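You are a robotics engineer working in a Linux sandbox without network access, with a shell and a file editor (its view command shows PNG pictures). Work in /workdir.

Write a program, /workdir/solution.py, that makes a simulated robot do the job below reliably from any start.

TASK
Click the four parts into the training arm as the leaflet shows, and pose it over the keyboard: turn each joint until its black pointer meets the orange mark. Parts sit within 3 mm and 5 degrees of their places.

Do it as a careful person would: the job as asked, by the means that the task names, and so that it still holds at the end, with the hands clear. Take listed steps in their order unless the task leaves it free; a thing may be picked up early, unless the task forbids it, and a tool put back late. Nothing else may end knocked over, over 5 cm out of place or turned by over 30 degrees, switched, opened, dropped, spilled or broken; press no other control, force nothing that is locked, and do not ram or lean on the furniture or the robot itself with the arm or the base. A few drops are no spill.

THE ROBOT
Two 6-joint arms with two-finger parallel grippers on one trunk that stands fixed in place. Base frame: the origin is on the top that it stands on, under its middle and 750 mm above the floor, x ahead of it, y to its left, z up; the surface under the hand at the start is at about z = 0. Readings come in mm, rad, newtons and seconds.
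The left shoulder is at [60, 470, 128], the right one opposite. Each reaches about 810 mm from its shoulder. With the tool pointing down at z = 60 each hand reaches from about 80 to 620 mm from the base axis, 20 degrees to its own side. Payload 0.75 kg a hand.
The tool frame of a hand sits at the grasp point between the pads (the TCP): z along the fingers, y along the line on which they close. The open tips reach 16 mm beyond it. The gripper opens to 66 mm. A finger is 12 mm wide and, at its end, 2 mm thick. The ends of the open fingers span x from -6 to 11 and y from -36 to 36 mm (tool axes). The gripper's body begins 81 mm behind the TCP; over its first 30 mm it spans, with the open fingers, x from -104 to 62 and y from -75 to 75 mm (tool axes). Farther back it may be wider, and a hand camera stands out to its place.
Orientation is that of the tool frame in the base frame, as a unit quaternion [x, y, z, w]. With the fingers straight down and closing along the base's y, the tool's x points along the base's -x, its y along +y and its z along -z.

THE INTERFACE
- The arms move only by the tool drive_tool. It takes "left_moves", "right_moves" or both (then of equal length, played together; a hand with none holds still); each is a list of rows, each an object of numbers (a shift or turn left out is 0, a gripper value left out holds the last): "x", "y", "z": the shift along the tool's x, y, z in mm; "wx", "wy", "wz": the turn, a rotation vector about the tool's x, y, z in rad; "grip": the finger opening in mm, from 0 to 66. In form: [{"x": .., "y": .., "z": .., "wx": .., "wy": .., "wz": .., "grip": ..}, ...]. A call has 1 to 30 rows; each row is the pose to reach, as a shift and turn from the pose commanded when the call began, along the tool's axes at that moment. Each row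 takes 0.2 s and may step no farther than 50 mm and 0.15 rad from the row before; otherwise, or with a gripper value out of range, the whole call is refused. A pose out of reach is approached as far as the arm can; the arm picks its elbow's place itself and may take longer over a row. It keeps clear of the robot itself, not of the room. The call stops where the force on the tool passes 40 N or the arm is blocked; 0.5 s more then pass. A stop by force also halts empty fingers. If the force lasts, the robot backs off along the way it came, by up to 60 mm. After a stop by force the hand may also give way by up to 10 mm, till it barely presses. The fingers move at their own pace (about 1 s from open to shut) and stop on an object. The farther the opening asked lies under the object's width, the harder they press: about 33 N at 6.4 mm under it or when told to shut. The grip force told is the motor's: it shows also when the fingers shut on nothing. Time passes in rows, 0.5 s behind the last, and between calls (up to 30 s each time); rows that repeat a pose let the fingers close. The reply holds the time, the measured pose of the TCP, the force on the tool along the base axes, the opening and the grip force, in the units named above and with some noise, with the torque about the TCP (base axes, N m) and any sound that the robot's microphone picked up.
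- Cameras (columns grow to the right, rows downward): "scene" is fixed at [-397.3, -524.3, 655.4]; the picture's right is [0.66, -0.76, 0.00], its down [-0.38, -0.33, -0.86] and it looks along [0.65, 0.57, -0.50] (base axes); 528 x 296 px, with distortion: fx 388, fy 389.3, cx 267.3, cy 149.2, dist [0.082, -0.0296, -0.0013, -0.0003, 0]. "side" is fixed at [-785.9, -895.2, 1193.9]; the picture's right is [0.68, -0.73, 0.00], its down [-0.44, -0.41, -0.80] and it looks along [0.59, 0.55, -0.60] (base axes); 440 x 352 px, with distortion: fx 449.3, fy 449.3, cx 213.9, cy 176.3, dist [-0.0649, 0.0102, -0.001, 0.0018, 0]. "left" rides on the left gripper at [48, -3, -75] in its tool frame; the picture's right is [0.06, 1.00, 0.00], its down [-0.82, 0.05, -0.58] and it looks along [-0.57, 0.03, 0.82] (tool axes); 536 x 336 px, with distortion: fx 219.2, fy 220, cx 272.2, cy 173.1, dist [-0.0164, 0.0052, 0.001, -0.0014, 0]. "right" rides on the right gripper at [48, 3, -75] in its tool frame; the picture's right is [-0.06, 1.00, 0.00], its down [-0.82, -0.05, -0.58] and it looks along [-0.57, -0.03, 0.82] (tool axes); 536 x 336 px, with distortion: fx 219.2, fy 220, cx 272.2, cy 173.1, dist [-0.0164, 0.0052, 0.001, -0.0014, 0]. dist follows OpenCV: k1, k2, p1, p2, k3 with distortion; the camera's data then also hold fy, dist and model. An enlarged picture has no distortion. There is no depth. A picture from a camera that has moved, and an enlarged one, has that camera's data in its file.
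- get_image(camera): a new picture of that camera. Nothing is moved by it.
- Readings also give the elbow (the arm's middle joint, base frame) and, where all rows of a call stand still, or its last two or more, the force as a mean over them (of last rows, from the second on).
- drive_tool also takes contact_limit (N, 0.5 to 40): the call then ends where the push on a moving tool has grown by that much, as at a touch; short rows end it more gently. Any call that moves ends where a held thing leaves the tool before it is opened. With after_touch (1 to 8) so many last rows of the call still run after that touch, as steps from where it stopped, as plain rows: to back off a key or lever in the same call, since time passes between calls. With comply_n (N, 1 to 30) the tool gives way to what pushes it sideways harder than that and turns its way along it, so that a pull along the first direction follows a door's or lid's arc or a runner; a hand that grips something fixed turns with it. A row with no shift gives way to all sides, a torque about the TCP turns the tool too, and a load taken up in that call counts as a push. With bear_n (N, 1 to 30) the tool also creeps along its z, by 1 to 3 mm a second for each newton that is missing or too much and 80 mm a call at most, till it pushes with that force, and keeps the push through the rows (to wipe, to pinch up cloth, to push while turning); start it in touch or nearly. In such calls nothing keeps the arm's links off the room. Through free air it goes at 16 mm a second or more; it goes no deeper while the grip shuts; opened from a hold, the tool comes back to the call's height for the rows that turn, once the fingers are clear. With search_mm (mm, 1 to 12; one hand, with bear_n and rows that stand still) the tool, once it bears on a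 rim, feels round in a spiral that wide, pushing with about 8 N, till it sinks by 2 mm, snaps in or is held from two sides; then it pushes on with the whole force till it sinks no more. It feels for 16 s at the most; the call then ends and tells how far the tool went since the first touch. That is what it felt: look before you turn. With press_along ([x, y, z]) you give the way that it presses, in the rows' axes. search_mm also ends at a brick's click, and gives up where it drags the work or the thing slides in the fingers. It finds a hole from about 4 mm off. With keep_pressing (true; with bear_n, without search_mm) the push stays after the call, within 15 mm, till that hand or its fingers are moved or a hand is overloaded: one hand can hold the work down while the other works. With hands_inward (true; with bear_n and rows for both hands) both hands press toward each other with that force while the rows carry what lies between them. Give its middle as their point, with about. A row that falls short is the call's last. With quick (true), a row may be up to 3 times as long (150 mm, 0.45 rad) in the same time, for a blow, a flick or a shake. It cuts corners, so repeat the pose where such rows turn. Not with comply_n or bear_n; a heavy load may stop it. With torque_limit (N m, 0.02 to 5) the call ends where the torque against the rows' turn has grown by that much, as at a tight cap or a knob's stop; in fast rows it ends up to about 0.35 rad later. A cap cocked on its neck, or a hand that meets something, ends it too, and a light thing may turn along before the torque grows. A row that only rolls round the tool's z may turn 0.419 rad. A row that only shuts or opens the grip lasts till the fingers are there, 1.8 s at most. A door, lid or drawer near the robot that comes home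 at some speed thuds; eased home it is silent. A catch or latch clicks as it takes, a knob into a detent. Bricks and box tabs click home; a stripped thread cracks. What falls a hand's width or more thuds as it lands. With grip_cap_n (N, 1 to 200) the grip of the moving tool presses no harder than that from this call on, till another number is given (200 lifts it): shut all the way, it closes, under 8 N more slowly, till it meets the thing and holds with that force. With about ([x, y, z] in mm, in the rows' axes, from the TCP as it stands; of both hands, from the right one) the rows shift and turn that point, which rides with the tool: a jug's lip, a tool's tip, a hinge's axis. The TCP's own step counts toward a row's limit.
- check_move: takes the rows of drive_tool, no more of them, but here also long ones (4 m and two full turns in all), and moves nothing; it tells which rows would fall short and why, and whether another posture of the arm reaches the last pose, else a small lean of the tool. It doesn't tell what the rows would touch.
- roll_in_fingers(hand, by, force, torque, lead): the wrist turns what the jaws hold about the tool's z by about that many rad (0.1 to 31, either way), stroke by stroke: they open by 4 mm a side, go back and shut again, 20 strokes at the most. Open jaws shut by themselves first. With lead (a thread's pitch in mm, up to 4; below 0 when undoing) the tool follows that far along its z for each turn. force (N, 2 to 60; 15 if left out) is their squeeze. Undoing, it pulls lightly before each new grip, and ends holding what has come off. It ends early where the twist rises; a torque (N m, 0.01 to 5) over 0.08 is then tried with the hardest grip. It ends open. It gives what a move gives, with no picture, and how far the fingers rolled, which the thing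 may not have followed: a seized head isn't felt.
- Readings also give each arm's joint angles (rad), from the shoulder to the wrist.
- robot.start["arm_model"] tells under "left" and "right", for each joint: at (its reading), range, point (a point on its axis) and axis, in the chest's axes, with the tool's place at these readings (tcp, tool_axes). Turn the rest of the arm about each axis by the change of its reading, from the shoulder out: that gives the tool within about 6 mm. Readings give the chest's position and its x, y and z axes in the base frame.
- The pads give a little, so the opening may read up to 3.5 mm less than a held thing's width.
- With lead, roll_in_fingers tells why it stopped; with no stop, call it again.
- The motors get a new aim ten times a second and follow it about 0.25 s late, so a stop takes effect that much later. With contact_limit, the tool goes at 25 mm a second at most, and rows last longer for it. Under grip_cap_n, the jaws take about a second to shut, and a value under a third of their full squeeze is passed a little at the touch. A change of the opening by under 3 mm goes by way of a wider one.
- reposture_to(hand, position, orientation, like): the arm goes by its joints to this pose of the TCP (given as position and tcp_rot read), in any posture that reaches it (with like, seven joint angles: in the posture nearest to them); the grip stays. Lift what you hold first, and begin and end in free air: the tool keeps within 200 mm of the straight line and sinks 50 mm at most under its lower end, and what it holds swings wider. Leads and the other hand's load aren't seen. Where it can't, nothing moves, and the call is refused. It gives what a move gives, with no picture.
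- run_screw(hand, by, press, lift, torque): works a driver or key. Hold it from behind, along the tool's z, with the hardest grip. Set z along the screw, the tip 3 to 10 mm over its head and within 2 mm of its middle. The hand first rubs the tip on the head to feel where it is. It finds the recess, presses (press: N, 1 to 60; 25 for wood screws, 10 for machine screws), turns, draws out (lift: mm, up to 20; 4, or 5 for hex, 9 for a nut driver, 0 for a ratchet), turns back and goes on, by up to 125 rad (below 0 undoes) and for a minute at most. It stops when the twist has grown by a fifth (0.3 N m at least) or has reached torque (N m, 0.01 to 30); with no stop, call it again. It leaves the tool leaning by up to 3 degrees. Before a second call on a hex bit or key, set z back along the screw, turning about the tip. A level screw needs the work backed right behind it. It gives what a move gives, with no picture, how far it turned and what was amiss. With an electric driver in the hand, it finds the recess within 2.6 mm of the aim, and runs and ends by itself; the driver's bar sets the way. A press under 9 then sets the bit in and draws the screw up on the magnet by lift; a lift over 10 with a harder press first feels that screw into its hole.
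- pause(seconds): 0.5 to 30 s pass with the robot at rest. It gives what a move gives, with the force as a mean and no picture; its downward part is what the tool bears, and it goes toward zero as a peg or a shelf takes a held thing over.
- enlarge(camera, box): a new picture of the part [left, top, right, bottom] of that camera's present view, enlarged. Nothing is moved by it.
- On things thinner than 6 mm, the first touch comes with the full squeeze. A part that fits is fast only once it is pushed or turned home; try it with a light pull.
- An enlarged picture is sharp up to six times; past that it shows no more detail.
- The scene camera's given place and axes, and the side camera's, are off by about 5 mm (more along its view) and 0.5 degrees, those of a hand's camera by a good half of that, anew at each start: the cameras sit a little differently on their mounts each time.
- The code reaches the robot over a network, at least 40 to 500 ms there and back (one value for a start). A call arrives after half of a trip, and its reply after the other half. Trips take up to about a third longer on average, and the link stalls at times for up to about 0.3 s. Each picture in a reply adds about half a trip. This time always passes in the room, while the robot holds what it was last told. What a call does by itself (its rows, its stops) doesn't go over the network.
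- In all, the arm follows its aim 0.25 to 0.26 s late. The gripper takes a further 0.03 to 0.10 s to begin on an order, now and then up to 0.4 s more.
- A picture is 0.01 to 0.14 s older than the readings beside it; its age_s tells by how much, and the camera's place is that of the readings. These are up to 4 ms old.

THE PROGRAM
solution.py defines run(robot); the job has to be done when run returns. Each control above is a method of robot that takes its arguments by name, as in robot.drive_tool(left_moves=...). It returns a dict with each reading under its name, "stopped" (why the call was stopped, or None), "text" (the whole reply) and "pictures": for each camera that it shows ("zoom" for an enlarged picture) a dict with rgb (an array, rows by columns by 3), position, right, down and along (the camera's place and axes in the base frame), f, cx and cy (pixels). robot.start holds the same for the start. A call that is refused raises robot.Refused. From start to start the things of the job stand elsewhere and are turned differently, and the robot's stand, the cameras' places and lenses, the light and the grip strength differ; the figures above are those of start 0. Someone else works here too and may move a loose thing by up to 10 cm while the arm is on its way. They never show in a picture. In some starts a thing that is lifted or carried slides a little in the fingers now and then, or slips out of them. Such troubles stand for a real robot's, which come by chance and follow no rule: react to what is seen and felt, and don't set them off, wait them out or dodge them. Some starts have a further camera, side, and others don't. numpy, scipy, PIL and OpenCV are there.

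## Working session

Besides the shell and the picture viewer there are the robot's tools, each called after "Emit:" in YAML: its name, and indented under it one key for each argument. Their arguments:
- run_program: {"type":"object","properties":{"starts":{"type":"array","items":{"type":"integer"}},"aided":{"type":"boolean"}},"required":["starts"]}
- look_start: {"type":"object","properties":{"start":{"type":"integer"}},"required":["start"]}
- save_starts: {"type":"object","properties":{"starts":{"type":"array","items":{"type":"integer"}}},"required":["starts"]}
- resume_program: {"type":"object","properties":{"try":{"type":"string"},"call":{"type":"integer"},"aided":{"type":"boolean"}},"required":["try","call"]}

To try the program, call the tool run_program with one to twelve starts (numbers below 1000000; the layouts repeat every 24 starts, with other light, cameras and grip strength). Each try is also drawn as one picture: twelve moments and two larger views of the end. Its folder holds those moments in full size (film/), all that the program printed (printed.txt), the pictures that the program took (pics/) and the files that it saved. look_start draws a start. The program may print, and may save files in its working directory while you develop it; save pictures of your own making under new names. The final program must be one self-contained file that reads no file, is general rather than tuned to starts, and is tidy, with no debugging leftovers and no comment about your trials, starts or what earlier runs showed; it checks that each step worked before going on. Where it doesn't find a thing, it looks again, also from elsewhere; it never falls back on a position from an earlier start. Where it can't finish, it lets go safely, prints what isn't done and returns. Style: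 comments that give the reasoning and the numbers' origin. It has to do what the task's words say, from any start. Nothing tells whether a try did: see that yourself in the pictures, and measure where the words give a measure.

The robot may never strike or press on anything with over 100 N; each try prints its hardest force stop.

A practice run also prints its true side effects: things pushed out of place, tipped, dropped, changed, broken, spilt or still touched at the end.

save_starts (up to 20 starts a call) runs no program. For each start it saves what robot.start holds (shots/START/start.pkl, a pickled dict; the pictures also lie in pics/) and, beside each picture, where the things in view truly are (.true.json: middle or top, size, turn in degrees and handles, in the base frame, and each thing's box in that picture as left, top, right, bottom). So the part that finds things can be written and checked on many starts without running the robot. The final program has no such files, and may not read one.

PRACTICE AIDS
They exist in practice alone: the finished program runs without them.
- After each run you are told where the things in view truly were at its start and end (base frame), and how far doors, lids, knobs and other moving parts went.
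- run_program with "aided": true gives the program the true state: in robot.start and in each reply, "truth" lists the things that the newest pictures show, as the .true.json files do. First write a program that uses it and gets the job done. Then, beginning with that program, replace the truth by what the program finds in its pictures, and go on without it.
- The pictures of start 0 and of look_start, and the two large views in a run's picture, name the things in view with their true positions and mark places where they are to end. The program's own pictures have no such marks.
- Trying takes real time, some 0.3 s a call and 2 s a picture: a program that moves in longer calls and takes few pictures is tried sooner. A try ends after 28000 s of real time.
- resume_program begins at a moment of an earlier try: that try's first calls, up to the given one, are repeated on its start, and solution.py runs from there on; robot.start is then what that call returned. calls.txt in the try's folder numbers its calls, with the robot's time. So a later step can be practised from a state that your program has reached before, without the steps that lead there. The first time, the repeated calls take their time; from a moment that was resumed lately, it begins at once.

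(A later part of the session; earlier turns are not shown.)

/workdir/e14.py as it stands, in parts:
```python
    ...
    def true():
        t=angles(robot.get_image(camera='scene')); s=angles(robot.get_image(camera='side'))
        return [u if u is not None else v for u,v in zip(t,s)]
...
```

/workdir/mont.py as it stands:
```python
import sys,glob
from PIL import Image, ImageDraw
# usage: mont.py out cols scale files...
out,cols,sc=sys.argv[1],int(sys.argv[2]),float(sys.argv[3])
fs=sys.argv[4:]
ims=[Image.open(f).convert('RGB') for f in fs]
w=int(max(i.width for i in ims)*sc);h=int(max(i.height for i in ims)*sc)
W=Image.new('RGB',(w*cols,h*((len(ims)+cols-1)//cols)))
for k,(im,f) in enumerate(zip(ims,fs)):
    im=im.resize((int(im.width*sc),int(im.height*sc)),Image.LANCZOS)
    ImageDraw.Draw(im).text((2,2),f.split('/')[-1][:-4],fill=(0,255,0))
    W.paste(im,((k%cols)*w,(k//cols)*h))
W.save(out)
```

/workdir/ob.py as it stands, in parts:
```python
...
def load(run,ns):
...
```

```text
truly, at the start (base frame, mm): battery pack middle [110.0, -82.0, 18.0], turned 80.0 degrees; radio receiver middle [390.0, 144.0, 25.0], turned 119.0 degrees; signal lamp middle [347.0, 11.0, 16.0], turned 63.0 degrees; stylus middle [318.0, 68.0, 63.0], turned 0.0 degrees; training arm shoulder middle [192.0, 210.0, 196.0], turned to 0.0 degrees (shut -30.0, open 75.0); training arm elbow middle [192.0, 274.0, 166.0], turned to 45.0 degrees (shut -75.0, open 45.0); disc tray middle [451.0, -214.0, 262.0], slid to 0.0 (shut 0.0, open 130.0); left mouse button middle [322.0, -44.0, 23.0], slid to -0.0 (shut 0.0, open 1.0); right mouse button middle [318.0, -73.0, 23.0], slid to -0.0 (shut 0.0, open 1.0); scroll wheel middle [325.0, -59.0, 22.0], turned to -0.0 degrees (shut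 0.0, open 360.0); mouse middle [295.0, -55.0, 18.0], turned -98.0 degrees; training arm wrist middle [192.0, 348.0, 145.0], turned to -45.0 degrees (shut -75.0, open 75.0); training arm turret middle [192.0, 210.0, 68.0], turned to 90.0 degrees (shut -45.0, open 135.0); arm kit rack middle [218.0, 68.0, 40.0], turned 0.0 degrees; keypad point key middle [469.0, 21.0, 20.0], slid to -0.0 (shut 0.0, open 4.0); keypad enter key middle [479.0, 2.0, 21.0], slid to -0.0 (shut 0.0, open 4.0)
truly, at the end (base frame, mm): battery pack middle [120.0, 246.0, 33.0], turned 90.0 degrees; radio receiver middle [120.0, 168.0, 39.0], turned -90.0 degrees; signal lamp middle [465.0, 284.0, 148.0], turned 105.0 degrees; stylus middle [492.0, 291.0, 125.0], turned -174.0 degrees; training arm shoulder middle [273.0, 232.0, 148.0], turned to 60.3 degrees (shut -30.0, open 75.0); training arm elbow middle [385.0, 262.0, 140.0], turned to -44.8 degrees (shut -75.0, open 45.0); training arm wrist middle [464.0, 284.0, 132.0], turned to -15.2 degrees (shut -75.0, open 75.0); training arm turret middle [192.0, 210.0, 68.0], turned to 15.1 degrees (shut -45.0, open 135.0); training arm leaflet middle [261.0, -279.0, 115.0], turned -89.0 degrees; training arm middle [170.0, 210.0, 13.0], turned -90.0 degrees; space key middle [463.0, 290.0, 20.0], slid to -0.0 (shut 0.0, open 4.0); right alt key middle [464.0, 223.0, 20.0], slid to -0.0 (shut 0.0, open 4.0); right system key middle [465.0, 199.0, 20.0], slid to -0.0 (shut 0.0, open 4.0); letter n key middle [482.0, 273.0, 22.0], slid to -0.0 (shut 0.0, open 4.0); letter m key middle [482.0, 254.0, 22.0], slid to -0.0 (shut 0.0, open 4.0); letter b key middle [482.0, 293.0, 22.0], slid to -0.0 (shut 0.0, open 4.0)
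truly, parts that move: training arm shoulder turns from -30 (shut) to 75 (open) degrees: 0 at the start, 0 to 60.4 on the way, 60.3 at the end; training arm elbow turns from -75 (shut) to 45 (open) degrees: 45 at the start, -44.9 to 45 on the way, -44.8 at the end; disc tray slides from 0 (shut) to 130 (open) mm: 0 at the start, 0 to 0 on the way, 0 at the end; left mouse button slides from 0 (shut) to 1 (open) mm: -0 at the start, -0 to -0 on the way, -0 at the end; right mouse button slides from 0 (shut) to 1 (open) mm: -0 at the start, -0 to -0 on the way, -0 at the end; scroll wheel turns from 0 (shut) to 360 (open) degrees: -0 at the start, -0 to -0 on the way, -0 at the end; training arm wrist turns from -75 (shut) to 75 (open) degrees: -45 at the start, -45.4 to -15.2 on the way, -15.2 at the end; training arm turret turns from -45 (shut) to 135 (open) degrees: 90 at the start, 14.9 to 90.2 on the way, 15.1 at the end
Done.

start 3017: the program ran to its end; ended at 698 s after 390 calls; force stops 0; side effects: none; picture: runs/070_start3017/film.png
truly, at the start (base frame, mm): battery pack middle [41.0, 96.0, 18.0], turned 20.0 degrees; radio receiver middle [331.0, 199.0, 25.0], turned 22.0 degrees; signal lamp middle [354.0, 132.0, 16.0], turned 154.0 degrees; stylus middle [330.0, 55.0, 63.0], turned 0.0 degrees; twenty-four volt fan middle [425.0, -480.0, 13.0], turned -71.0 degrees; twenty-four volt fan rotor middle [425.0, -480.0, 11.0], turned to -0.0 degrees (shut 0.0, open 360.0); training arm wrist middle [192.0, 348.0, 145.0], turned to -45.0 degrees (shut -75.0, open 75.0); usb stick middle [330.0, -441.0, 8.0], turned -22.0 degrees; training arm elbow middle [192.0, 274.0, 166.0], turned to 45.0 degrees (shut -75.0, open 45.0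); usb stick middle [278.0, -420.0, 8.0], turned -114.0 degrees; twelve volt fan middle [398.0, -610.0, 13.0], turned -94.0 degrees; twelve volt fan rotor middle [398.0, -610.0, 11.0], turned to -0.0 degrees (shut 0.0, open 360.0); marker pen middle [505.0, -395.0, 9.0], turned 14.0 degrees; blank disc middle [275.0, -550.0, 10.0], turned -90.0 degrees; fan lead middle [328.0, 488.0, 19.0]; twenty-four volt fan plug middle [529.0, -421.0, 5.0], turned -71.0 degrees
truly, at the end (base frame, mm): battery pack middle [120.0, 246.0, 32.0], turned 91.0 degrees; radio receiver middle [120.0, 168.0, 39.0], turned -91.0 degrees; signal lamp middle [465.0, 284.0, 145.0], turned 105.0 degrees; stylus middle [492.0, 291.0, 122.0], turned 9.0 degrees; training arm wrist middle [464.0, 283.0, 130.0], turned to -14.9 degrees (shut -75.0, open 75.0); training arm elbow middle [385.0, 262.0, 139.0], turned to -44.5 degrees (shut -75.0, open 45.0); twenty-four volt fan middle [425.0, -480.0, 13.0], turned -71.0 degrees; twenty-four volt fan rotor middle [425.0, -480.0, 11.0], turned to -0.0 degrees (shut 0.0, open 360.0); usb stick middle [330.0, -441.0, 8.0], turned -22.0 degrees; usb stick middle [278.0, -420.0, 8.0], turned -114.0 degrees; twelve volt fan middle [398.0, -610.0, 13.0], turned -94.0 degrees; twelve volt fan rotor middle [398.0, -610.0, 11.0], turned to -0.0 degrees (shut 0.0, open 360.0); marker pen middle [505.0, -395.0, 9.0], turned 14.0 degrees; blank disc middle [275.0, -550.0, 10.0], turned -90.0 degrees; twenty-four volt fan lead middle [533.0, -466.0, 3.0]; twenty-four volt fan plug middle [529.0, -421.0, 5.0], turned -71.0 degrees
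truly, parts that move: twenty-four volt fan rotor turns from 0 (shut) to 360 (open) degrees: -0 at the start, -0 to -0 on the way, -0 at the end; training arm wrist turns from -75 (shut) to 75 (open) degrees: -45 at the start, -45.6 to -14.9 on the way, -14.9 at the end; training arm elbow turns from -75 (shut) to 45 (open) degrees: 45 at the start, -44.9 to 45 on the way, -44.5 at the end; twelve volt fan rotor turns from 0 (shut) to 360 (open) degrees: -0 at the start, -0 to -0 on the way, -0 at the end; training arm shoulder turns from -30 (shut) to 75 (open) degrees: 0 at the start, -0.3 to 60.5 on the way, 60.5 at the end; training arm turret turns from -45 (shut) to 135 (open) degrees: 90 at the start, 14.5 to 90.8 on the way, 15.1 at the end; right control key slides from 0 (shut) to 4 (open) mm: -0 at the start, -0 to -0 on the way, -0 at the end; left arrow key slides from 0 (shut) to 4 (open) mm: -0 at the start, -0 to -0 on the way, -0 at the end
Done.

start 3018: the program ran to its end; ended at 777 s after 417 calls; force stops 0; side effects: none; picture: runs/070_start3018/film.png
truly, at the start (base frame, mm): battery pack middle [193.0, -55.0, 18.0], turned -13.0 degrees; radio receiver middle [304.0, 138.0, 25.0], turned -110.0 degrees; signal lamp middle [375.0, 115.0, 16.0], turned -177.0 degrees; stylus middle [296.0, 51.0, 63.0], turned 2.0 degrees; training arm elbow middle [192.0, 274.0, 166.0], turned to 45.0 degrees (shut -75.0, open 45.0); usb stick middle [372.0, -192.0, 154.0], turned -177.0 degrees; training arm shoulder middle [192.0, 210.0, 196.0], turned to 0.0 degrees (shut -30.0, open 75.0); training arm wrist middle [192.0, 348.0, 145.0], turned to -45.0 degrees (shut -75.0, open 75.0); left mouse button middle [322.0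, -44.0, 23.0], slid to -0.0 (shut 0.0, open 1.0); scroll wheel middle [325.0, -59.0, 22.0], turned to -0.0 degrees (shut 0.0, open 360.0); right mouse button middle [318.0, -73.0, 23.0], slid to -0.0 (shut 0.0, open 1.0); disc tray middle [451.0, -214.0, 262.0], slid to 0.0 (shut 0.0, open 130.0); mouse middle [295.0, -55.0, 18.0], turned -98.0 degrees; training arm turret middle [192.0, 210.0, 68.0], turned to 90.0 degrees (shut -45.0, open 135.0); space key middle [462.0, 290.0, 20.0], slid to -0.0 (shut 0.0, open 4.0); keypad point key middle [469.0, 21.0, 20.0], slid to -0.0 (shut 0.0, open 4.0)
truly, at the end (base frame, mm): battery pack middle [120.0, 246.0, 32.0], turned 90.0 degrees; radio receiver middle [120.0, 168.0, 39.0], turned 90.0 degrees; signal lamp middle [465.0, 283.0, 146.0], turned 16.0 degrees; stylus middle [492.0, 290.0, 123.0], turned 7.0 degrees; training arm wrist middle [464.0, 283.0, 130.0], turned to -14.9 degrees (shut -75.0, open 75.0); training arm elbow middle [385.0, 262.0, 139.0], turned to -44.7 degrees (shut -75.0, open 45.0); training arm shoulder middle [273.0, 232.0, 147.0], turned to 60.6 degrees (shut -30.0, open 75.0); training arm leaflet middle [265.0, -285.0, 115.0], turned -90.0 degrees; left alt key middle [461.0, 356.0, 20.0], slid to -0.0 (shut 0.0, open 4.0); letter x key middle [480.0, 350.0, 22.0], slid to -0.0 (shut 0.0, open 4.0); letter z key middle [480.0, 369.0, 22.0], slid to -0.0 (shut 0.0, open 4.0); letter c key middle [481.0, 331.0, 22.0], slid to -0.0 (shut 0.0, open 4.0); left system key middle [460.0, 380.0, 20.0], slid to -0.0 (shut 0.0, open 4.0); letter s key middle [499.0, 360.0, 23.0], slid to -0.0 (shut 0.0, open 4.0); letter d key middle [499.0, 340.0, 23.0], slid to -0.0 (shut 0.0, open 4.0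); letter v key middle [481.0, 311.0, 22.0], slid to -0.0 (shut 0.0, open 4.0)
truly, parts that move: training arm elbow turns from -75 (shut) to 45 (open) degrees: 45 at the start, -45.1 to 45 on the way, -44.7 at the end; training arm shoulder turns from -30 (shut) to 75 (open) degrees: 0 at the start, 0 to 60.6 on the way, 60.6 at the end; training arm wrist turns from -75 (shut) to 75 (open) degrees: -45 at the start, -45.4 to -14.9 on the way, -14.9 at the end; left mouse button slides from 0 (shut) to 1 (open) mm: -0 at the start, -0 to -0 on the way, -0 at the end; scroll wheel turns from 0 (shut) to 360 (open) degrees: -0 at the start, -0 to -0 on the way, -0 at the end; right mouse button slides from 0 (shut) to 1 (open) mm: -0 at the start, -0 to -0 on the way, -0 at the end; disc tray slides from 0 (shut) to 130 (open) mm: 0 at the start, 0 to 0 on the way, 0 at the end; training arm turret turns from -45 (shut) to 135 (open) degrees: 90 at the start, 14.8 to 90 on the way, 15 at the end
Done.

start 3019: the program ran to its end; ended at 696 s after 397 calls; force stops 0; side effects: none; picture: runs/070_start3019/film.png
truly, at the start (base frame, mm): battery pack middle [99.0, -36.0, 18.0], turned -34.0 degrees; radio receiver middle [294.0, 136.0, 25.0], turned 123.0 degrees; signal lamp middle [340.0, 147.0, 16.0], turned 169.0 degrees; stylus middle [314.0, 57.0, 63.0], turned -1.0 degrees; training arm shoulder middle [192.0, 210.0, 196.0], turned to 0.0 degrees (shut -30.0, open 75.0); training arm elbow middle [192.0, 274.0, 166.0], turned to 45.0 degrees (shut -75.0, open 45.0); left mouse button middle [322.0, -44.0, 23.0], slid to -0.0 (shut 0.0, open 1.0); scroll wheel middle [325.0, -59.0, 22.0], turned to -0.0 degrees (shut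 0.0, open 360.0); training arm wrist middle [192.0, 348.0, 145.0], turned to -45.0 degrees (shut -75.0, open 75.0); right mouse button middle [318.0, -73.0, 23.0], slid to -0.0 (shut 0.0, open 1.0); mouse middle [295.0, -55.0, 18.0], turned -98.0 degrees; usb stick middle [372.0, -192.0, 154.0], turned -177.0 degrees; arm kit rack middle [215.0, 60.0, 40.0], turned -1.0 degrees; training arm turret middle [192.0, 210.0, 68.0], turned to 90.0 degrees (shut -45.0, open 135.0); keypad point key middle [469.0, 21.0, 20.0], slid to -0.0 (shut 0.0, open 4.0); keypad zero key middle [468.0, 49.0, 20.0], slid to -0.0 (shut 0.0, open 4.0)
truly, at the end (base frame, mm): battery pack middle [120.0, 246.0, 32.0], turned 89.0 degrees; radio receiver middle [120.0, 168.0, 39.0], turned 90.0 degrees; signal lamp middle [465.0, 283.0, 146.0], turned 104.0 degrees; stylus middle [492.0, 290.0, 123.0], turned 5.0 degrees; training arm wrist middle [464.0, 283.0, 130.0], turned to -14.9 degrees (shut -75.0, open 75.0); training arm elbow middle [385.0, 262.0, 139.0], turned to -44.5 degrees (shut -75.0, open 45.0); training arm shoulder middle [273.0, 232.0, 147.0], turned to 60.5 degrees (shut -30.0, open 75.0); training arm leaflet middle [265.0, -285.0, 115.0], turned -90.0 degrees; left alt key middle [461.0, 356.0, 20.0], slid to -0.0 (shut 0.0, open 4.0); letter x key middle [480.0, 350.0, 22.0], slid to -0.0 (shut 0.0, open 4.0); letter c key middle [480.0, 331.0, 22.0], slid to -0.0 (shut 0.0, open 4.0); letter z key middle [480.0, 369.0, 22.0], slid to -0.0 (shut 0.0, open 4.0); left system key middle [460.0, 380.0, 20.0], slid to -0.0 (shut 0.0, open 4.0); letter d key middle [499.0, 341.0, 23.0], slid to -0.0 (shut 0.0, open 4.0); letter s key middle [499.0, 360.0, 23.0],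 slid to -0.0 (shut 0.0, open 4.0); letter v key middle [481.0, 312.0, 22.0], slid to -0.0 (shut 0.0, open 4.0)
truly, parts that move: training arm shoulder turns from -30 (shut) to 75 (open) degrees: 0 at the start, 0 to 60.5 on the way, 60.5 at the end; training arm elbow turns from -75 (shut) to 45 (open) degrees: 45 at the start, -44.7 to 45 on the way, -44.5 at the end; left mouse button slides from 0 (shut) to 1 (open) mm: -0 at the start, -0 to -0 on the way, -0 at the end; scroll wheel turns from 0 (shut) to 360 (open) degrees: -0 at the start, -0 to -0 on the way, -0 at the end; training arm wrist turns from -75 (shut) to 75 (open) degrees: -45 at the start, -45.4 to -14.9 on the way, -14.9 at the end; right mouse button slides from 0 (shut) to 1 (open) mm: -0 at the start, -0 to -0 on the way, -0 at the end; training arm turret turns from -45 (shut) to 135 (open) degrees: 90 at the start, 14.4 to 90.7 on the way, 15 at the end; keypad point key slides from 0 (shut) to 4 (open) mm: -0 at the start, -0 to -0 on the way, -0 at the end
Done.

start 3020: the program ran to its end; ended at 1201 s after 552 calls; force stops 0; side effects: none; picture: runs/070_start3020/film.png
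truly, at the start (base frame, mm): battery pack middle [177.0, 22.0, 25.0], turned -2.0 degrees; radio receiver middle [300.0, 123.0, 25.0], turned 7.0 degrees; signal lamp middle [206.0, -100.0, 16.0], turned 55.0 degrees; stylus middle [359.0, 15.0, 63.0], turned -2.0 degrees; usb stick middle [372.0, -242.0, 154.0], turned -177.0 degrees; left mouse button middle [322.0, -94.0, 23.0], slid to -0.0 (shut 0.0, open 1.0); scroll wheel middle [325.0, -109.0, 22.0], turned to -0.0 degrees (shut 0.0, open 360.0); right mouse button middle [318.0, -123.0, 23.0], slid to -0.0 (shut 0.0, open 1.0); left system key middle [460.0, 330.0, 20.0], slid to -0.0 (shut 0.0, open 4.0); left control key middle [460.0, 356.0, 20.0], slid to -0.0 (shut 0.0, open 4.0); left shift key middle [479.0, 350.0, 22.0], slid to -0.0 (shut 0.0, open 4.0); letter z key middle [480.0, 319.0, 22.0], slid to -0.0 (shut 0.0, open 4.0); left alt key middle [461.0, 306.0, 20.0], slid to -0.0 (shut 0.0, open 4.0); caps lock key middle [498.0, 355.0, 23.0], slid to -0.0 (shut 0.0, open 4.0); letter a key middle [498.0, 329.0, 23.0], slid to -0.0 (shut 0.0, open 4.0); letter x key middle [480.0, 300.0, 22.0], slid to -0.0 (shut 0.0, open 4.0)
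truly, at the end (base frame, mm): battery pack middle [120.0, 198.0, 33.0], turned -90.0 degrees; radio receiver middle [119.0, 120.0, 39.0], turned -91.0 degrees; signal lamp middle [466.0, 231.0, 140.0], turned -166.0 degrees; stylus middle [492.0, 238.0, 116.0], turned -160.0 degrees; training arm elbow middle [386.0, 211.0, 135.0], turned to -44.4 degrees (shut -75.0, open 45.0); training arm shoulder middle [273.0, 182.0, 146.0], turned to 61.5 degrees (shut -30.0, open 75.0); training arm wrist middle [465.0, 231.0, 124.0], turned to -14.7 degrees (shut -75.0, open 75.0); training arm leaflet middle [265.0, -335.0, 115.0], turned -90.0 degrees; training arm turret middle [191.0, 161.0, 68.0], turned to 15.1 degrees (shut -45.0, open 135.0); usb stick middle [372.0, -242.0, 154.0], turned -177.0 degrees; left alt key middle [461.0, 306.0, 20.0], slid to -0.0 (shut 0.0, open 4.0); left system key middle [460.0, 330.0, 20.0], slid to -0.0 (shut 0.0, open 4.0); disc tray middle [451.0, -264.0, 262.0], slid to 0.0 (shut 0.0, open 130.0); space key middle [462.0, 240.0, 20.0], slid to -0.0 (shut 0.0, open 4.0); left control key middle [460.0, 356.0, 20.0], slid to -0.0 (shut 0.0, open 4.0); letter c key middle [480.0, 281.0, 22.0], slid to -0.0 (shut 0.0, open 4.0)
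truly, parts that move: left mouse button slides from 0 (shut) to 1 (open) mm: -0 at the start, -0 to -0 on the way, -0 at the end; scroll wheel turns from 0 (shut) to 360 (open) degrees: -0 at the start, -0 to -0 on the way, -0 at the end; right mouse button slides from 0 (shut) to 1 (open) mm: -0 at the start, -0 to -0 on the way, -0 at the end; left system key slides from 0 (shut) to 4 (open) mm: -0 at the start, -0 to -0 on the way, -0 at the end; left control key slides from 0 (shut) to 4 (open) mm: -0 at the start, -0 to -0 on the way, -0 at the end; left shift key slides from 0 (shut) to 4 (open) mm: -0 at the start, -0 to -0 on the way, -0 at the end; letter z key slides from 0 (shut) to 4 (open) mm: -0 at the start, -0 to -0 on the way, -0 at the end; left alt key slides from 0 (shut) to 4 (open) mm: -0 at the start, -0 to -0 on the way, -0 at the end
Done.

start 3021: the program ran to its end; ended at 1104 s after 542 calls; force stops 0; side effects: none; picture: runs/070_start3021/film.png
truly, at the start (base frame, mm): battery pack middle [195.0, -35.0, 18.0], turned -91.0 degrees; radio receiver middle [222.0, 52.0, 32.0], turned 12.0 degrees; signal lamp middle [272.0, 4.0, 10.0], turned 5.0 degrees; stylus middle [328.0, 74.0, 63.0], turned 12.0 degrees; training arm shoulder middle [192.0, 210.0, 196.0], turned to 0.0 degrees (shut -30.0, open 75.0); training arm elbow middle [192.0, 274.0, 166.0], turned to 45.0 degrees (shut -75.0, open 45.0); usb stick middle [372.0, -192.0, 154.0], turned -177.0 degrees; computer power button middle [387.0, -197.0, 317.0], slid to -0.0 (shut 0.0, open 1.0); eject button middle [388.0, -222.0, 255.0], slid to -0.0 (shut 0.0, open 1.0); training arm wrist middle [192.0, 348.0, 145.0], turned to -45.0 degrees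 (shut -75.0, open 75.0); training arm turret middle [192.0, 210.0, 68.0], turned to 90.0 degrees (shut -45.0, open 135.0); disc tray middle [451.0, -214.0, 262.0], slid to 0.0 (shut 0.0, open 130.0); left mouse button middle [322.0, -44.0, 23.0], slid to -0.0 (shut 0.0, open 1.0); right mouse button middle [318.0, -73.0, 23.0], slid to -0.0 (shut 0.0, open 1.0); scroll wheel middle [325.0, -59.0, 22.0], turned to -0.0 degrees (shut 0.0, open 360.0); right alt key middle [464.0, 223.0, 20.0], slid to -0.0 (shut 0.0, open 4.0)
truly, at the end (base frame, mm): battery pack middle [120.0, 246.0, 32.0], turned 90.0 degrees; radio receiver middle [120.0, 168.0, 39.0], turned 90.0 degrees; signal lamp middle [465.0, 284.0, 145.0], turned -164.0 degrees; stylus middle [492.0, 291.0, 122.0], turned 101.0 degrees; training arm leaflet middle [260.0, -278.0, 115.0], turned -89.0 degrees; eject button middle [388.0, -222.0, 255.0], slid to -0.0 (shut 0.0, open 1.0); computer power button middle [387.0, -197.0, 317.0], slid to -0.0 (shut 0.0, open 1.0); training arm shoulder middle [273.0, 232.0, 147.0], turned to 60.5 degrees (shut -30.0, open 75.0); usb stick middle [328.0, -435.0, 8.0], turned -22.0 degrees; blank disc middle [275.0, -550.0, 10.0], turned -90.0 degrees; disc tray middle [451.0, -214.0, 262.0], slid to 0.0 (shut 0.0, open 130.0); disc holder middle [275.0, -550.0, 10.0], turned -90.0 degrees; training arm elbow middle [385.0, 262.0, 139.0], turned to -44.4 degrees (shut -75.0, open 45.0); training arm wrist middle [464.0, 284.0, 130.0], turned to -15.0 degrees (shut -75.0, open 75.0); twenty-four volt fan middle [425.0, -480.0, 13.0], turned -71.0 degrees; twenty-four volt fan rotor middle [425.0, -480.0, 11.0], turned to -0.0 degrees (shut 0.0, open 360.0)
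truly, parts that move: training arm shoulder turns from -30 (shut) to 75 (open) degrees: 0 at the start, 0 to 60.5 on the way, 60.5 at the end; training arm elbow turns from -75 (shut) to 45 (open) degrees: 45 at the start, -45 to 45 on the way, -44.4 at the end; computer power button slides from 0 (shut) to 1 (open) mm: -0 at the start, -0 to -0 on the way, -0 at the end; eject button slides from 0 (shut) to 1 (open) mm: -0 at the start, -0 to -0 on the way, -0 at the end; training arm wrist turns from -75 (shut) to 75 (open) degrees: -45 at the start, -45.2 to -15 on the way, -15 at the end; training arm turret turns from -45 (shut) to 135 (open) degrees: 90 at the start, 15 to 90.9 on the way, 15.1 at the end; disc tray slides from 0 (shut) to 130 (open) mm: 0 at the start, 0 to 0 on the way, 0 at the end; left mouse button slides from 0 (shut) to 1 (open) mm: -0 at the start, -0 to -0 on the way, -0 at the end
Done.

start 3022: the program ran to its end; ended at 795 s after 411 calls; force stops 0; side effects: none; picture: runs/070_start3022/film.png
truly, at the start (base frame, mm): battery pack middle [146.0, -7.0, 18.0], turned -103.0 degrees; radio receiver middle [288.0, 229.0, 25.0], turned 5.0 degrees; signal lamp middle [270.0, 60.0, 16.0], turned 17.0 degrees; stylus middle [330.0, 105.0, 63.0], turned 0.0 degrees; training arm wrist middle [192.0, 399.0, 132.0], turned to -37.4 degrees (shut -75.0, open 75.0); twenty-four volt fan middle [425.0, -430.0, 13.0], turned -71.0 degrees; training arm elbow middle [192.0, 326.0, 163.0], turned to 45.0 degrees (shut -75.0, open 45.0); twenty-four volt fan rotor middle [425.0, -430.0, 11.0], turned to -0.0 degrees (shut 0.0, open 360.0); fan lead middle [328.0, 538.0, 19.0]; twelve volt fan middle [398.0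, -560.0, 13.0], turned -94.0 degrees; fan lead middle [375.0, 549.0, 15.0]; twelve volt fan rotor middle [398.0, -560.0, 11.0], turned to -0.0 degrees (shut 0.0, open 360.0); left control key middle [460.0, 456.0, 20.0], slid to -0.0 (shut 0.0, open 4.0); fan lead middle [285.0, 562.0, 20.0]; usb stick middle [330.0, -391.0, 8.0], turned -22.0 degrees; left system key middle [460.0, 430.0, 20.0], slid to -0.0 (shut 0.0, open 4.0)
truly, at the end (base frame, mm): battery pack middle [120.0, 296.0, 32.0], turned 90.0 degrees; radio receiver middle [120.0, 218.0, 39.0], turned -90.0 degrees; signal lamp middle [465.0, 333.0, 146.0], turned 15.0 degrees; stylus middle [492.0, 340.0, 123.0], turned -93.0 degrees; training arm wrist middle [464.0, 332.0, 130.0], turned to -14.9 degrees (shut -75.0, open 75.0); training arm elbow middle [385.0, 311.0, 140.0], turned to -44.6 degrees (shut -75.0, open 45.0); twenty-four volt fan middle [425.0, -430.0, 13.0], turned -71.0 degrees; twenty-four volt fan rotor middle [425.0, -430.0, 11.0], turned to -0.0 degrees (shut 0.0, open 360.0); twelve volt fan middle [398.0, -560.0, 13.0], turned -94.0 degrees; twelve volt fan rotor middle [398.0, -560.0, 11.0], turned to -0.0 degrees (shut 0.0, open 360.0); usb stick middle [330.0, -391.0, 8.0], turned -22.0 degrees; training arm shoulder middle [273.0, 281.0, 148.0], turned to 60.4 degrees (shut -30.0, open 75.0); blank disc middle [275.0, -500.0, 10.0], turned -90.0 degrees; disc holder middle [275.0, -500.0, 10.0], turned -90.0 degrees; twelve volt fan plug middle [517.0, -546.0, 5.0], turned -94.0 degrees; left alt key middle [461.0, 406.0, 20.0], slid to -0.0 (shut 0.0, open 4.0)
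truly, parts that move: training arm wrist turns from -75 (shut) to 75 (open) degrees: -37.4 at the start, -41.8 to -14.9 on the way, -14.9 at the end; training arm elbow turns from -75 (shut) to 45 (open) degrees: 45 at the start, -45 to 45 on the way, -44.6 at the end; twenty-four volt fan rotor turns from 0 (shut) to 360 (open) degrees: -0 at the start, -0 to -0 on the way, -0 at the end; twelve volt fan rotor turns from 0 (shut) to 360 (open) degrees: -0 at the start, -0 to -0 on the way, -0 at the end; left control key slides from 0 (shut) to 4 (open) mm: -0 at the start, -0 to -0 on the way, -0 at the end; left system key slides from 0 (shut) to 4 (open) mm: -0 at the start, -0 to -0 on the way, -0 at the end; training arm shoulder turns from -30 (shut) to 75 (open) degrees: 2.5 at the start, 2.2 to 60.6 on the way, 60.4 at the end; training arm turret turns from -45 (shut) to 135 (open) degrees: 90.2 at the start, 15 to 90.3 on the way, 15.1 at the end
Done.

start 3023: the program ran to its end; ended at 775 s after 455 calls; force stops 0; side effects: none; picture: runs/070_start3023/film.png
truly, at the start (base frame, mm): battery pack middle [146.0, -7.0, 25.0], turned -2.0 degrees; radio receiver middle [274.0, 112.0, 25.0], turned 95.0 degrees; signal lamp middle [386.0, 117.0, 16.0], turned -177.0 degrees; stylus middle [328.0, -12.0, 63.0], turned -2.0 degrees; training arm elbow middle [192.0, 224.0, 166.0], turned to 45.0 degrees (shut -75.0, open 45.0); training arm shoulder middle [192.0, 160.0, 196.0], turned to 0.0 degrees (shut -30.0, open 75.0); training arm wrist middle [192.0, 298.0, 145.0], turned to -45.0 degrees (shut -75.0, open 75.0); left mouse button middle [322.0, -94.0, 23.0], slid to -0.0 (shut 0.0, open 1.0); scroll wheel middle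 [325.0, -109.0, 22.0], turned to -0.0 degrees (shut 0.0, open 360.0); right mouse button middle [318.0, -123.0, 23.0], slid to -0.0 (shut 0.0, open 1.0); mouse middle [295.0, -105.0, 18.0], turned -98.0 degrees; usb stick middle [372.0, -242.0, 154.0], turned -177.0 degrees; keypad point key middle [469.0, -29.0, 20.0], slid to -0.0 (shut 0.0, open 4.0); keypad zero key middle [468.0, -1.0, 20.0], slid to -0.0 (shut 0.0, open 4.0); keypad enter key middle [479.0, -48.0, 21.0], slid to -0.0 (shut 0.0, open 4.0); right arrow key middle [467.0, 33.0, 20.0], slid to -0.0 (shut 0.0, open 4.0)
truly, at the end (base frame, mm): battery pack middle [120.0, 196.0, 32.0], turned -90.0 degrees; radio receiver middle [120.0, 118.0, 39.0], turned -90.0 degrees; signal lamp middle [465.0, 231.0, 145.0], turned 104.0 degrees; stylus middle [492.0, 238.0, 122.0], turned 117.0 degrees; training arm elbow middle [385.0, 211.0, 139.0], turned to -44.1 degrees (shut -75.0, open 45.0); training arm shoulder middle [273.0, 181.0, 147.0], turned to 60.4 degrees (shut -30.0, open 75.0); training arm wrist middle [464.0, 231.0, 129.0], turned to -14.9 degrees (shut -75.0, open 75.0); training arm leaflet middle [265.0, -335.0, 115.0], turned -90.0 degrees; usb stick middle [372.0, -242.0, 154.0], turned -177.0 degrees; training arm turret middle [192.0, 160.0, 68.0], turned to 14.6 degrees (shut -45.0, open 135.0); left alt key middle [461.0, 306.0, 20.0], slid to -0.0 (shut 0.0, open 4.0); left system key middle [460.0, 330.0, 20.0], slid to -0.0 (shut 0.0, open 4.0); space key middle [462.0, 240.0, 20.0], slid to -0.0 (shut 0.0, open 4.0); disc tray middle [451.0, -264.0, 262.0], slid to 0.0 (shut 0.0, open 130.0); left control key middle [460.0, 356.0, 20.0], slid to -0.0 (shut 0.0, open 4.0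); letter x key middle [480.0, 300.0, 22.0], slid to -0.0 (shut 0.0, open 4.0)
truly, parts that move: training arm elbow turns from -75 (shut) to 45 (open) degrees: 45 at the start, -44.9 to 45 on the way, -44.1 at the end; training arm shoulder turns from -30 (shut) to 75 (open) degrees: 0 at the start, 0 to 60.4 on the way, 60.4 at the end; training arm wrist turns from -75 (shut) to 75 (open) degrees: -45 at the start, -45.5 to -14.8 on the way, -14.9 at the end; left mouse button slides from 0 (shut) to 1 (open) mm: -0 at the start, -0 to -0 on the way, -0 at the end; scroll wheel turns from 0 (shut) to 360 (open) degrees: -0 at the start, -0 to -0 on the way, -0 at the end; right mouse button slides from 0 (shut) to 1 (open) mm: -0 at the start, -0 to -0 on the way, -0 at the end; keypad point key slides from 0 (shut) to 4 (open) mm: -0 at the start, -0 to -0 on the way, -0 at the end; keypad zero key slides from 0 (shut) to 4 (open) mm: -0 at the start, -0 to -0 on the way, -0 at the end
Done.
```

View /workdir/runs/070_start3021/film.png

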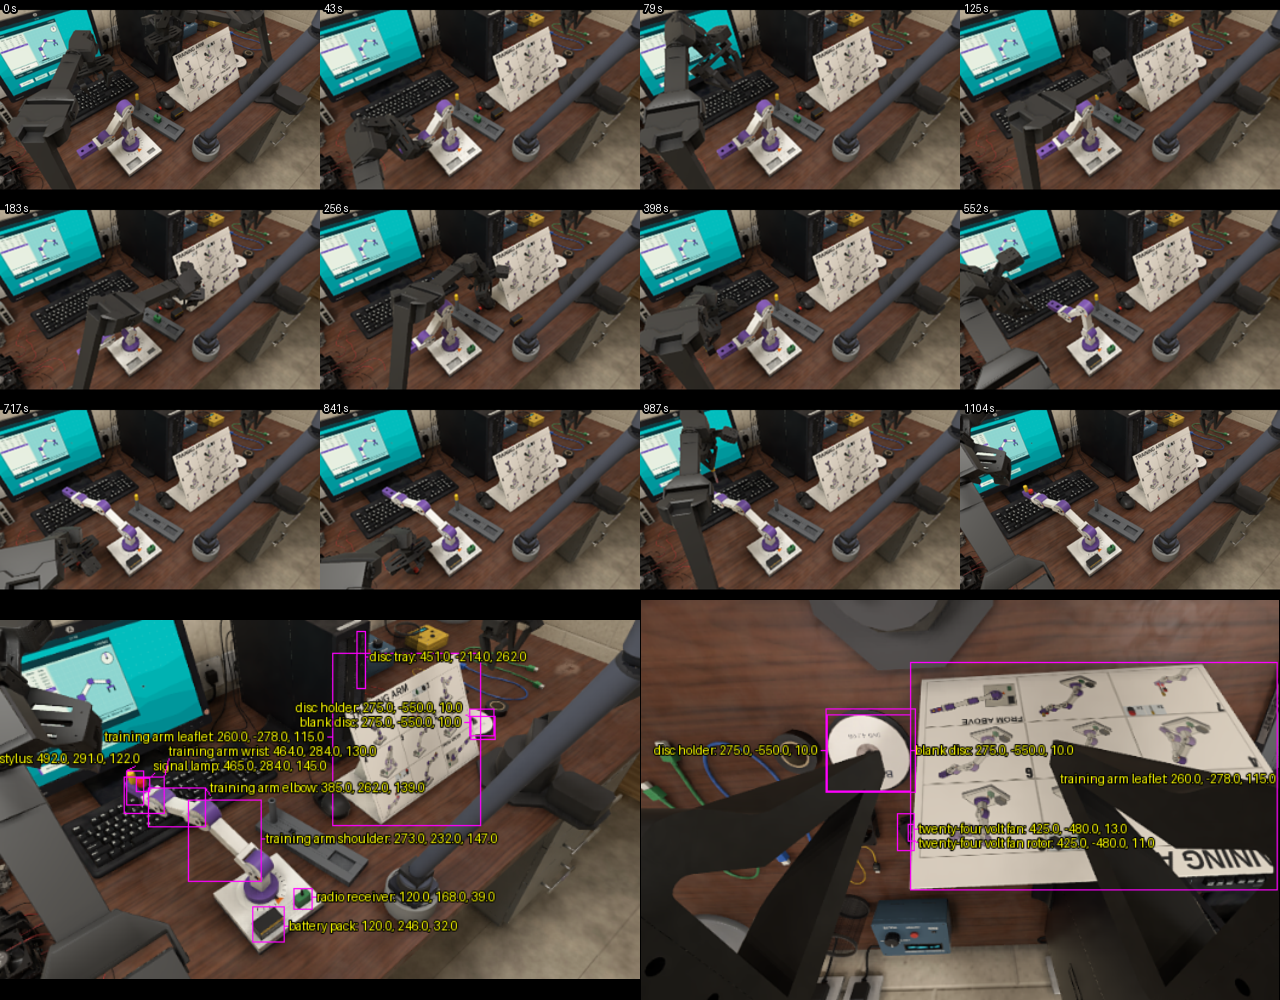

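View /workdir/runs/070_start3016/film.png

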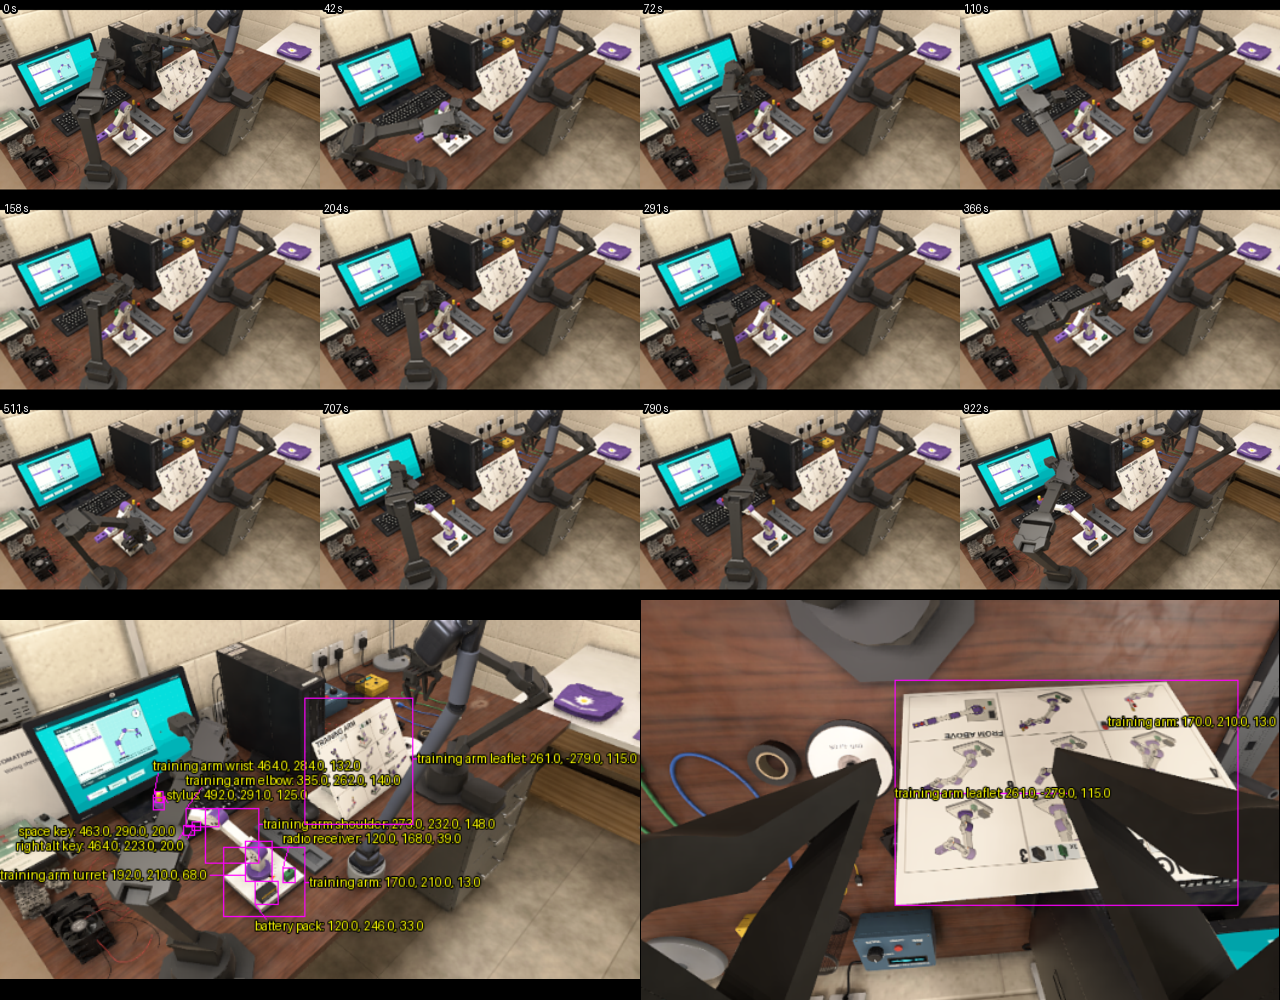

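```bash
cd /workdir; ls runs/070_start3021 runs/070_start3021/film; ls runs/070_start3021/pics | head -10; ls runs/070_start3021/pics | wc -l; head -30 runs/070_start3021/calls.txt | cut -c1-200; grep -c right runs/070_start30{16,21,20,12}/calls.txt
```

```text
runs/070_start3021:
calls.txt
film
film.png
pics
printed.txt
solution.py

runs/070_start3021/film:
00_0s.png
01_43s.png
02_79s.png
03_125s.png
04_183s.png
05_256s.png
06_398s.png
07_552s.png
08_717s.png
09_841s.png
10_987s.png
11_1104s.png
000_left.json
000_left.png
000_right.json
000_right.png
000_scene.json
000_scene.png
000_side.json
000_side.png
001_left.json
001_left.png
260
1 0.1 s get_image
2 0.4 s get_image
3 2.5 s drive_tool
4 7.1 s drive_tool
5 10.0 s drive_tool
6 10.2 s enlarge
7 15.2 s drive_tool
8 19.1 s drive_tool
9 19.2 s enlarge
10 22.2 s drive_tool
11 22.4 s enlarge
12 27.3 s drive_tool
13 28.8 s drive_tool
14 29.0 s enlarge
15 34.5 s drive_tool
16 39.1 s drive_tool
17 43.1 s drive_tool
18 43.3 s enlarge
19 48.1 s drive_tool
20 49.8 s drive_tool
21 50.0 s enlarge
22 53.0 s drive_tool
23 53.2 s enlarge
24 57.9 s drive_tool
25 59.1 s drive_tool
26 59.3 s enlarge
27 64.4 s drive_tool
28 64.6 s enlarge
29 66.6 s drive_tool
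30 66.8 s enlarge
runs/070_start3016/calls.txt:0
runs/070_start3021/calls.txt:0
runs/070_start3020/calls.txt:0
runs/070_start3012/calls.txt:0
```

Emit:
save_starts:
  starts: [3016,3021,3020]

```text
shots/3016: start.pkl, pics/000_scene.true.json, pics/000_right.true.json, pics/000_left.true.json, pics/000_side.true.json
shots/3021: start.pkl, pics/000_scene.true.json, pics/000_right.true.json, pics/000_left.true.json, pics/000_side.true.json
shots/3020: start.pkl, pics/000_scene.true.json, pics/000_right.true.json, pics/000_left.true.json, pics/000_side.true.json
```

```bash
cd /workdir && cat > q30.py <<'EOF'
import json,glob,pickle,sys,numpy as np
for d in sorted(glob.glob('shots/*'),key=lambda s:int(s.split('/')[1])):
    seen={}
    for f in glob.glob(d+'/pics/*.true.json'):
        j=json.load(open(f))
        for t in (j if isinstance(j,list) else j.get('things',[])):
            if 'leaflet' in t['name'] or t['name']=='training arm' or 'computer'==t['name'] or 'tower' in t['name']: seen[t['name']]=(t.get('centre'),t.get('yaw'),t.get('size'))
    s=pickle.load(open(d+'/start.pkl','rb'))
    print(d,int(d.split('/')[1])%24,'R',s['right_position'],'L',s['left_position'],seen)
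EOF
python3 q30.py | cut -c1-330
```

```text
shots/0 0 R [350.0, -41.8, 215.8] L [320.7, 319.6, 270.6] {}
shots/1 1 R [394.2, -471.1, 202.0] L [269.7, 378.1, 322.3] {}
shots/2 2 R [286.8, -15.8, 216.2] L [273.6, 369.4, 326.5] {}
shots/3 3 R [347.4, -55.9, 215.9] L [283.9, 212.5, 311.4] {}
shots/5 5 R [344.6, -77.7, 216.1] L [389.8, 288.9, 247.3] {}
shots/6 6 R [347.9, -67.3, 215.8] L [335.2, 299.1, 275.4] {}
shots/7 7 R [395.6, -471.9, 253.6] L [372.0, 370.4, 260.6] {}
shots/8 8 R [285.9, -33.9, 238.7] L [327.5, 261.3, 265.5] {}
shots/9 9 R [394.4, -472.3, 201.9] L [360.3, 390.8, 312.6] {}
shots/10 10 R [347.9, -67.1, 215.6] L [311.9, 280.0, 338.7] {}
shots/11 11 R [304.0, -27.8, 243.0] L [322.0, 365.3, 291.3] {}
shots/12 12 R [351.2, -33.4, 215.5] L [316.0, 310.9, 324.6] {}
shots/14 14 R [350.3, -39.2, 215.7] L [313.6, 277.7, 281.7] {}
shots/15 15 R [338.0, -97.7, 216.2] L [331.5, 256.0, 280.6] {}
shots/16 16 R [351.3, -52.0, 216.2] L [290.9, 202.5, 309.5] {}
shots/17 17 R [394.8, -471.0, 202.2] L [272.8, 317.5, 325.7] {}
shots/18 18 R [286.5, -13.0, 215.9] L [310.9, 280.5, 337.0] {}
shots/19 19 R [286.8, -13.1, 215.6] L [376.8, 438.5, 243.2] {}
shots/20 20 R [333.4, -110.7, 216.7] L [339.3, 245.3, 260.6] {}
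shots/21 21 R [350.3, -40.2, 215.4] L [318.6, 271.8, 303.9] {}
shots/22 22 R [396.0, -470.5, 268.7] L [290.7, 444.2, 276.4] {}
shots/23 23 R [352.2, -31.0, 215.3] L [356.0, 298.5, 257.0] {}
shots/28 4 R [350.8, -37.1, 215.5] L [270.6, 229.9, 331.9] {}
shots/1008 0 R [287.4, -5.1, 215.6] L [284.5, 211.0, 319.2] {}
shots/1009 1 R [396.3, -469.6, 294.8] L [329.6, 438.1, 301.8] {}
shots/1010 2 R [287.2, -5.6, 215.7] L [336.3, 383.4, 321.3] {}
shots/1011 3 R [338.6, -95.8, 216.4] L [285.4, 210.2, 300.6] {}
shots/1013 5 R [278.9, -68.7, 251.4] L [349.9, 228.3, 218.2] {}
shots/1014 6 R [351.8, -40.9, 215.3] L [316.4, 274.4, 287.3] {}
shots/1015 7 R [395.4, -471.7, 233.5] L [400.9, 442.7, 240.5] {}
shots/1016 8 R [283.3, -47.5, 267.6] L [277.5, 221.3, 298.7] {}
shots/1017 9 R [395.2, -472.2, 236.8] L [300.9, 340.6, 243.7] {}
shots/1018 10 R [352.4, -40.3, 215.2] L [306.6, 285.4, 293.2] {}
shots/1019 11 R [286.9, 2.8, 215.6] L [377.0, 425.9, 294.8] {}
shots/1020 12 R [287.7, 5.2, 215.4] L [309.8, 281.6, 294.1] {}
shots/1023 15 R [337.6, -100.7, 216.4] L [347.3, 232.6, 218.3] {}
shots/1024 16 R [351.0, -50.6, 216.1] L [292.9, 199.6, 264.3] {}
shots/1026 18 R [347.7, -52.9, 216.2] L [284.0, 211.9, 316.2] {}
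shots/1028 20 R [340.9, -89.0, 216.1] L [348.4, 231.1, 218.1] {}
shots/1029 21 R [286.7, -22.6, 215.6] L [363.7, 293.8, 218.9] {}
shots/3016 16 R [305.9, -38.6, 243.6] L [291.3, 202.1, 314.5] {}
shots/3020 20 R [339.4, -94.2, 216.1] L [440.1, 340.8, 217.5] {}
shots/3021 21 R [306.2, -45.9, 249.0] L [350.0, 228.6, 218.4] {}
```

```bash
cd /workdir && head -c 900 shots/3016/pics/000_scene.true.json; echo; grep -o '"name": "training arm leaflet"[^}]*}' shots/30{16,21,20}/pics/*.true.json | cut -c1-300; grep -l leaflet shots/*/pics/*.true.json | head -50; python3 -c "
import json
for s in (3016,3021):
  for n in ('000','001'):
    for c in ('right','left'):
      try: print(s,n,c,json.load(open('runs/070_start%d/pics/%s_%s.json'%(s,n,c)))['position'])
      except Exception as e: print(e)
"
```

```text
{"time_s": 0.0, "things": [{"name": "battery pack", "centre": [110.0, -82.0, 18.0], "size": [50.0, 28.0, 36.0], "yaw": 80.0, "tilt": 0, "foot_top_z": [0.0, 36.0], "box": [285, 167, 301, 184]}, {"name": "radio receiver", "centre": [390.0, 144.0, 25.0], "size": [30.0, 16.0, 50.0], "yaw": 119.0, "tilt": 0, "foot_top_z": [0.0, 50.0], "box": [188, 162, 196, 175]}, {"name": "signal lamp", "centre": [347.0, 11.0, 16.0], "size": [20.0, 20.0, 31.0], "yaw": 63.0, "tilt": 0, "foot_top_z": [0.0, 31.0], "box": [226, 152, 231, 161]}, {"name": "stylus", "centre": [318.0, 68.0, 63.0], "size": [15.0, 15.0, 86.0], "yaw": 0.0, "tilt": 0, "foot_top_z": [20.0, 106.0], "box": [218, 148, 223, 156]}, {"name": "training arm shoulder", "centre": [192.0, 210.0, 196.0], "moves": "turns", "axis": [-1.0, 0.0, 0.0], "pivot": [192.0, 210.0, 100.0], "now": 0.0, "shut_open": [-30.0, 75.0], "box": [197, 150, 219, 198]}, {
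3016 000 right [255.6, -36.6, 317.2]
3016 000 left [244.6, 198.7, 390.6]
[Errno 2] No such file or directory: 'runs/070_start3016/pics/001_right.json'
3016 001 left [244.6, 198.7, 390.6]
3021 000 right [254.5, -44.2, 322.0]
3021 000 left [303.2, 224.2, 295.0]
[Errno 2] No such file or directory: 'runs/070_start3021/pics/001_right.json'
3021 001 left [303.1, 224.3, 295.0]
```

```bash
cd /workdir && python3 mont.py v/a.png 2 1.4 runs/070_start3021/film/00_0s.png runs/070_start3021/film/01_43s.png runs/070_start3016/film/00_0s.png runs/070_start3016/film/01_42s.png shots/3021/pics/000_scene.png shots/3016/pics/000_scene.png
```

```text
(no output)
```

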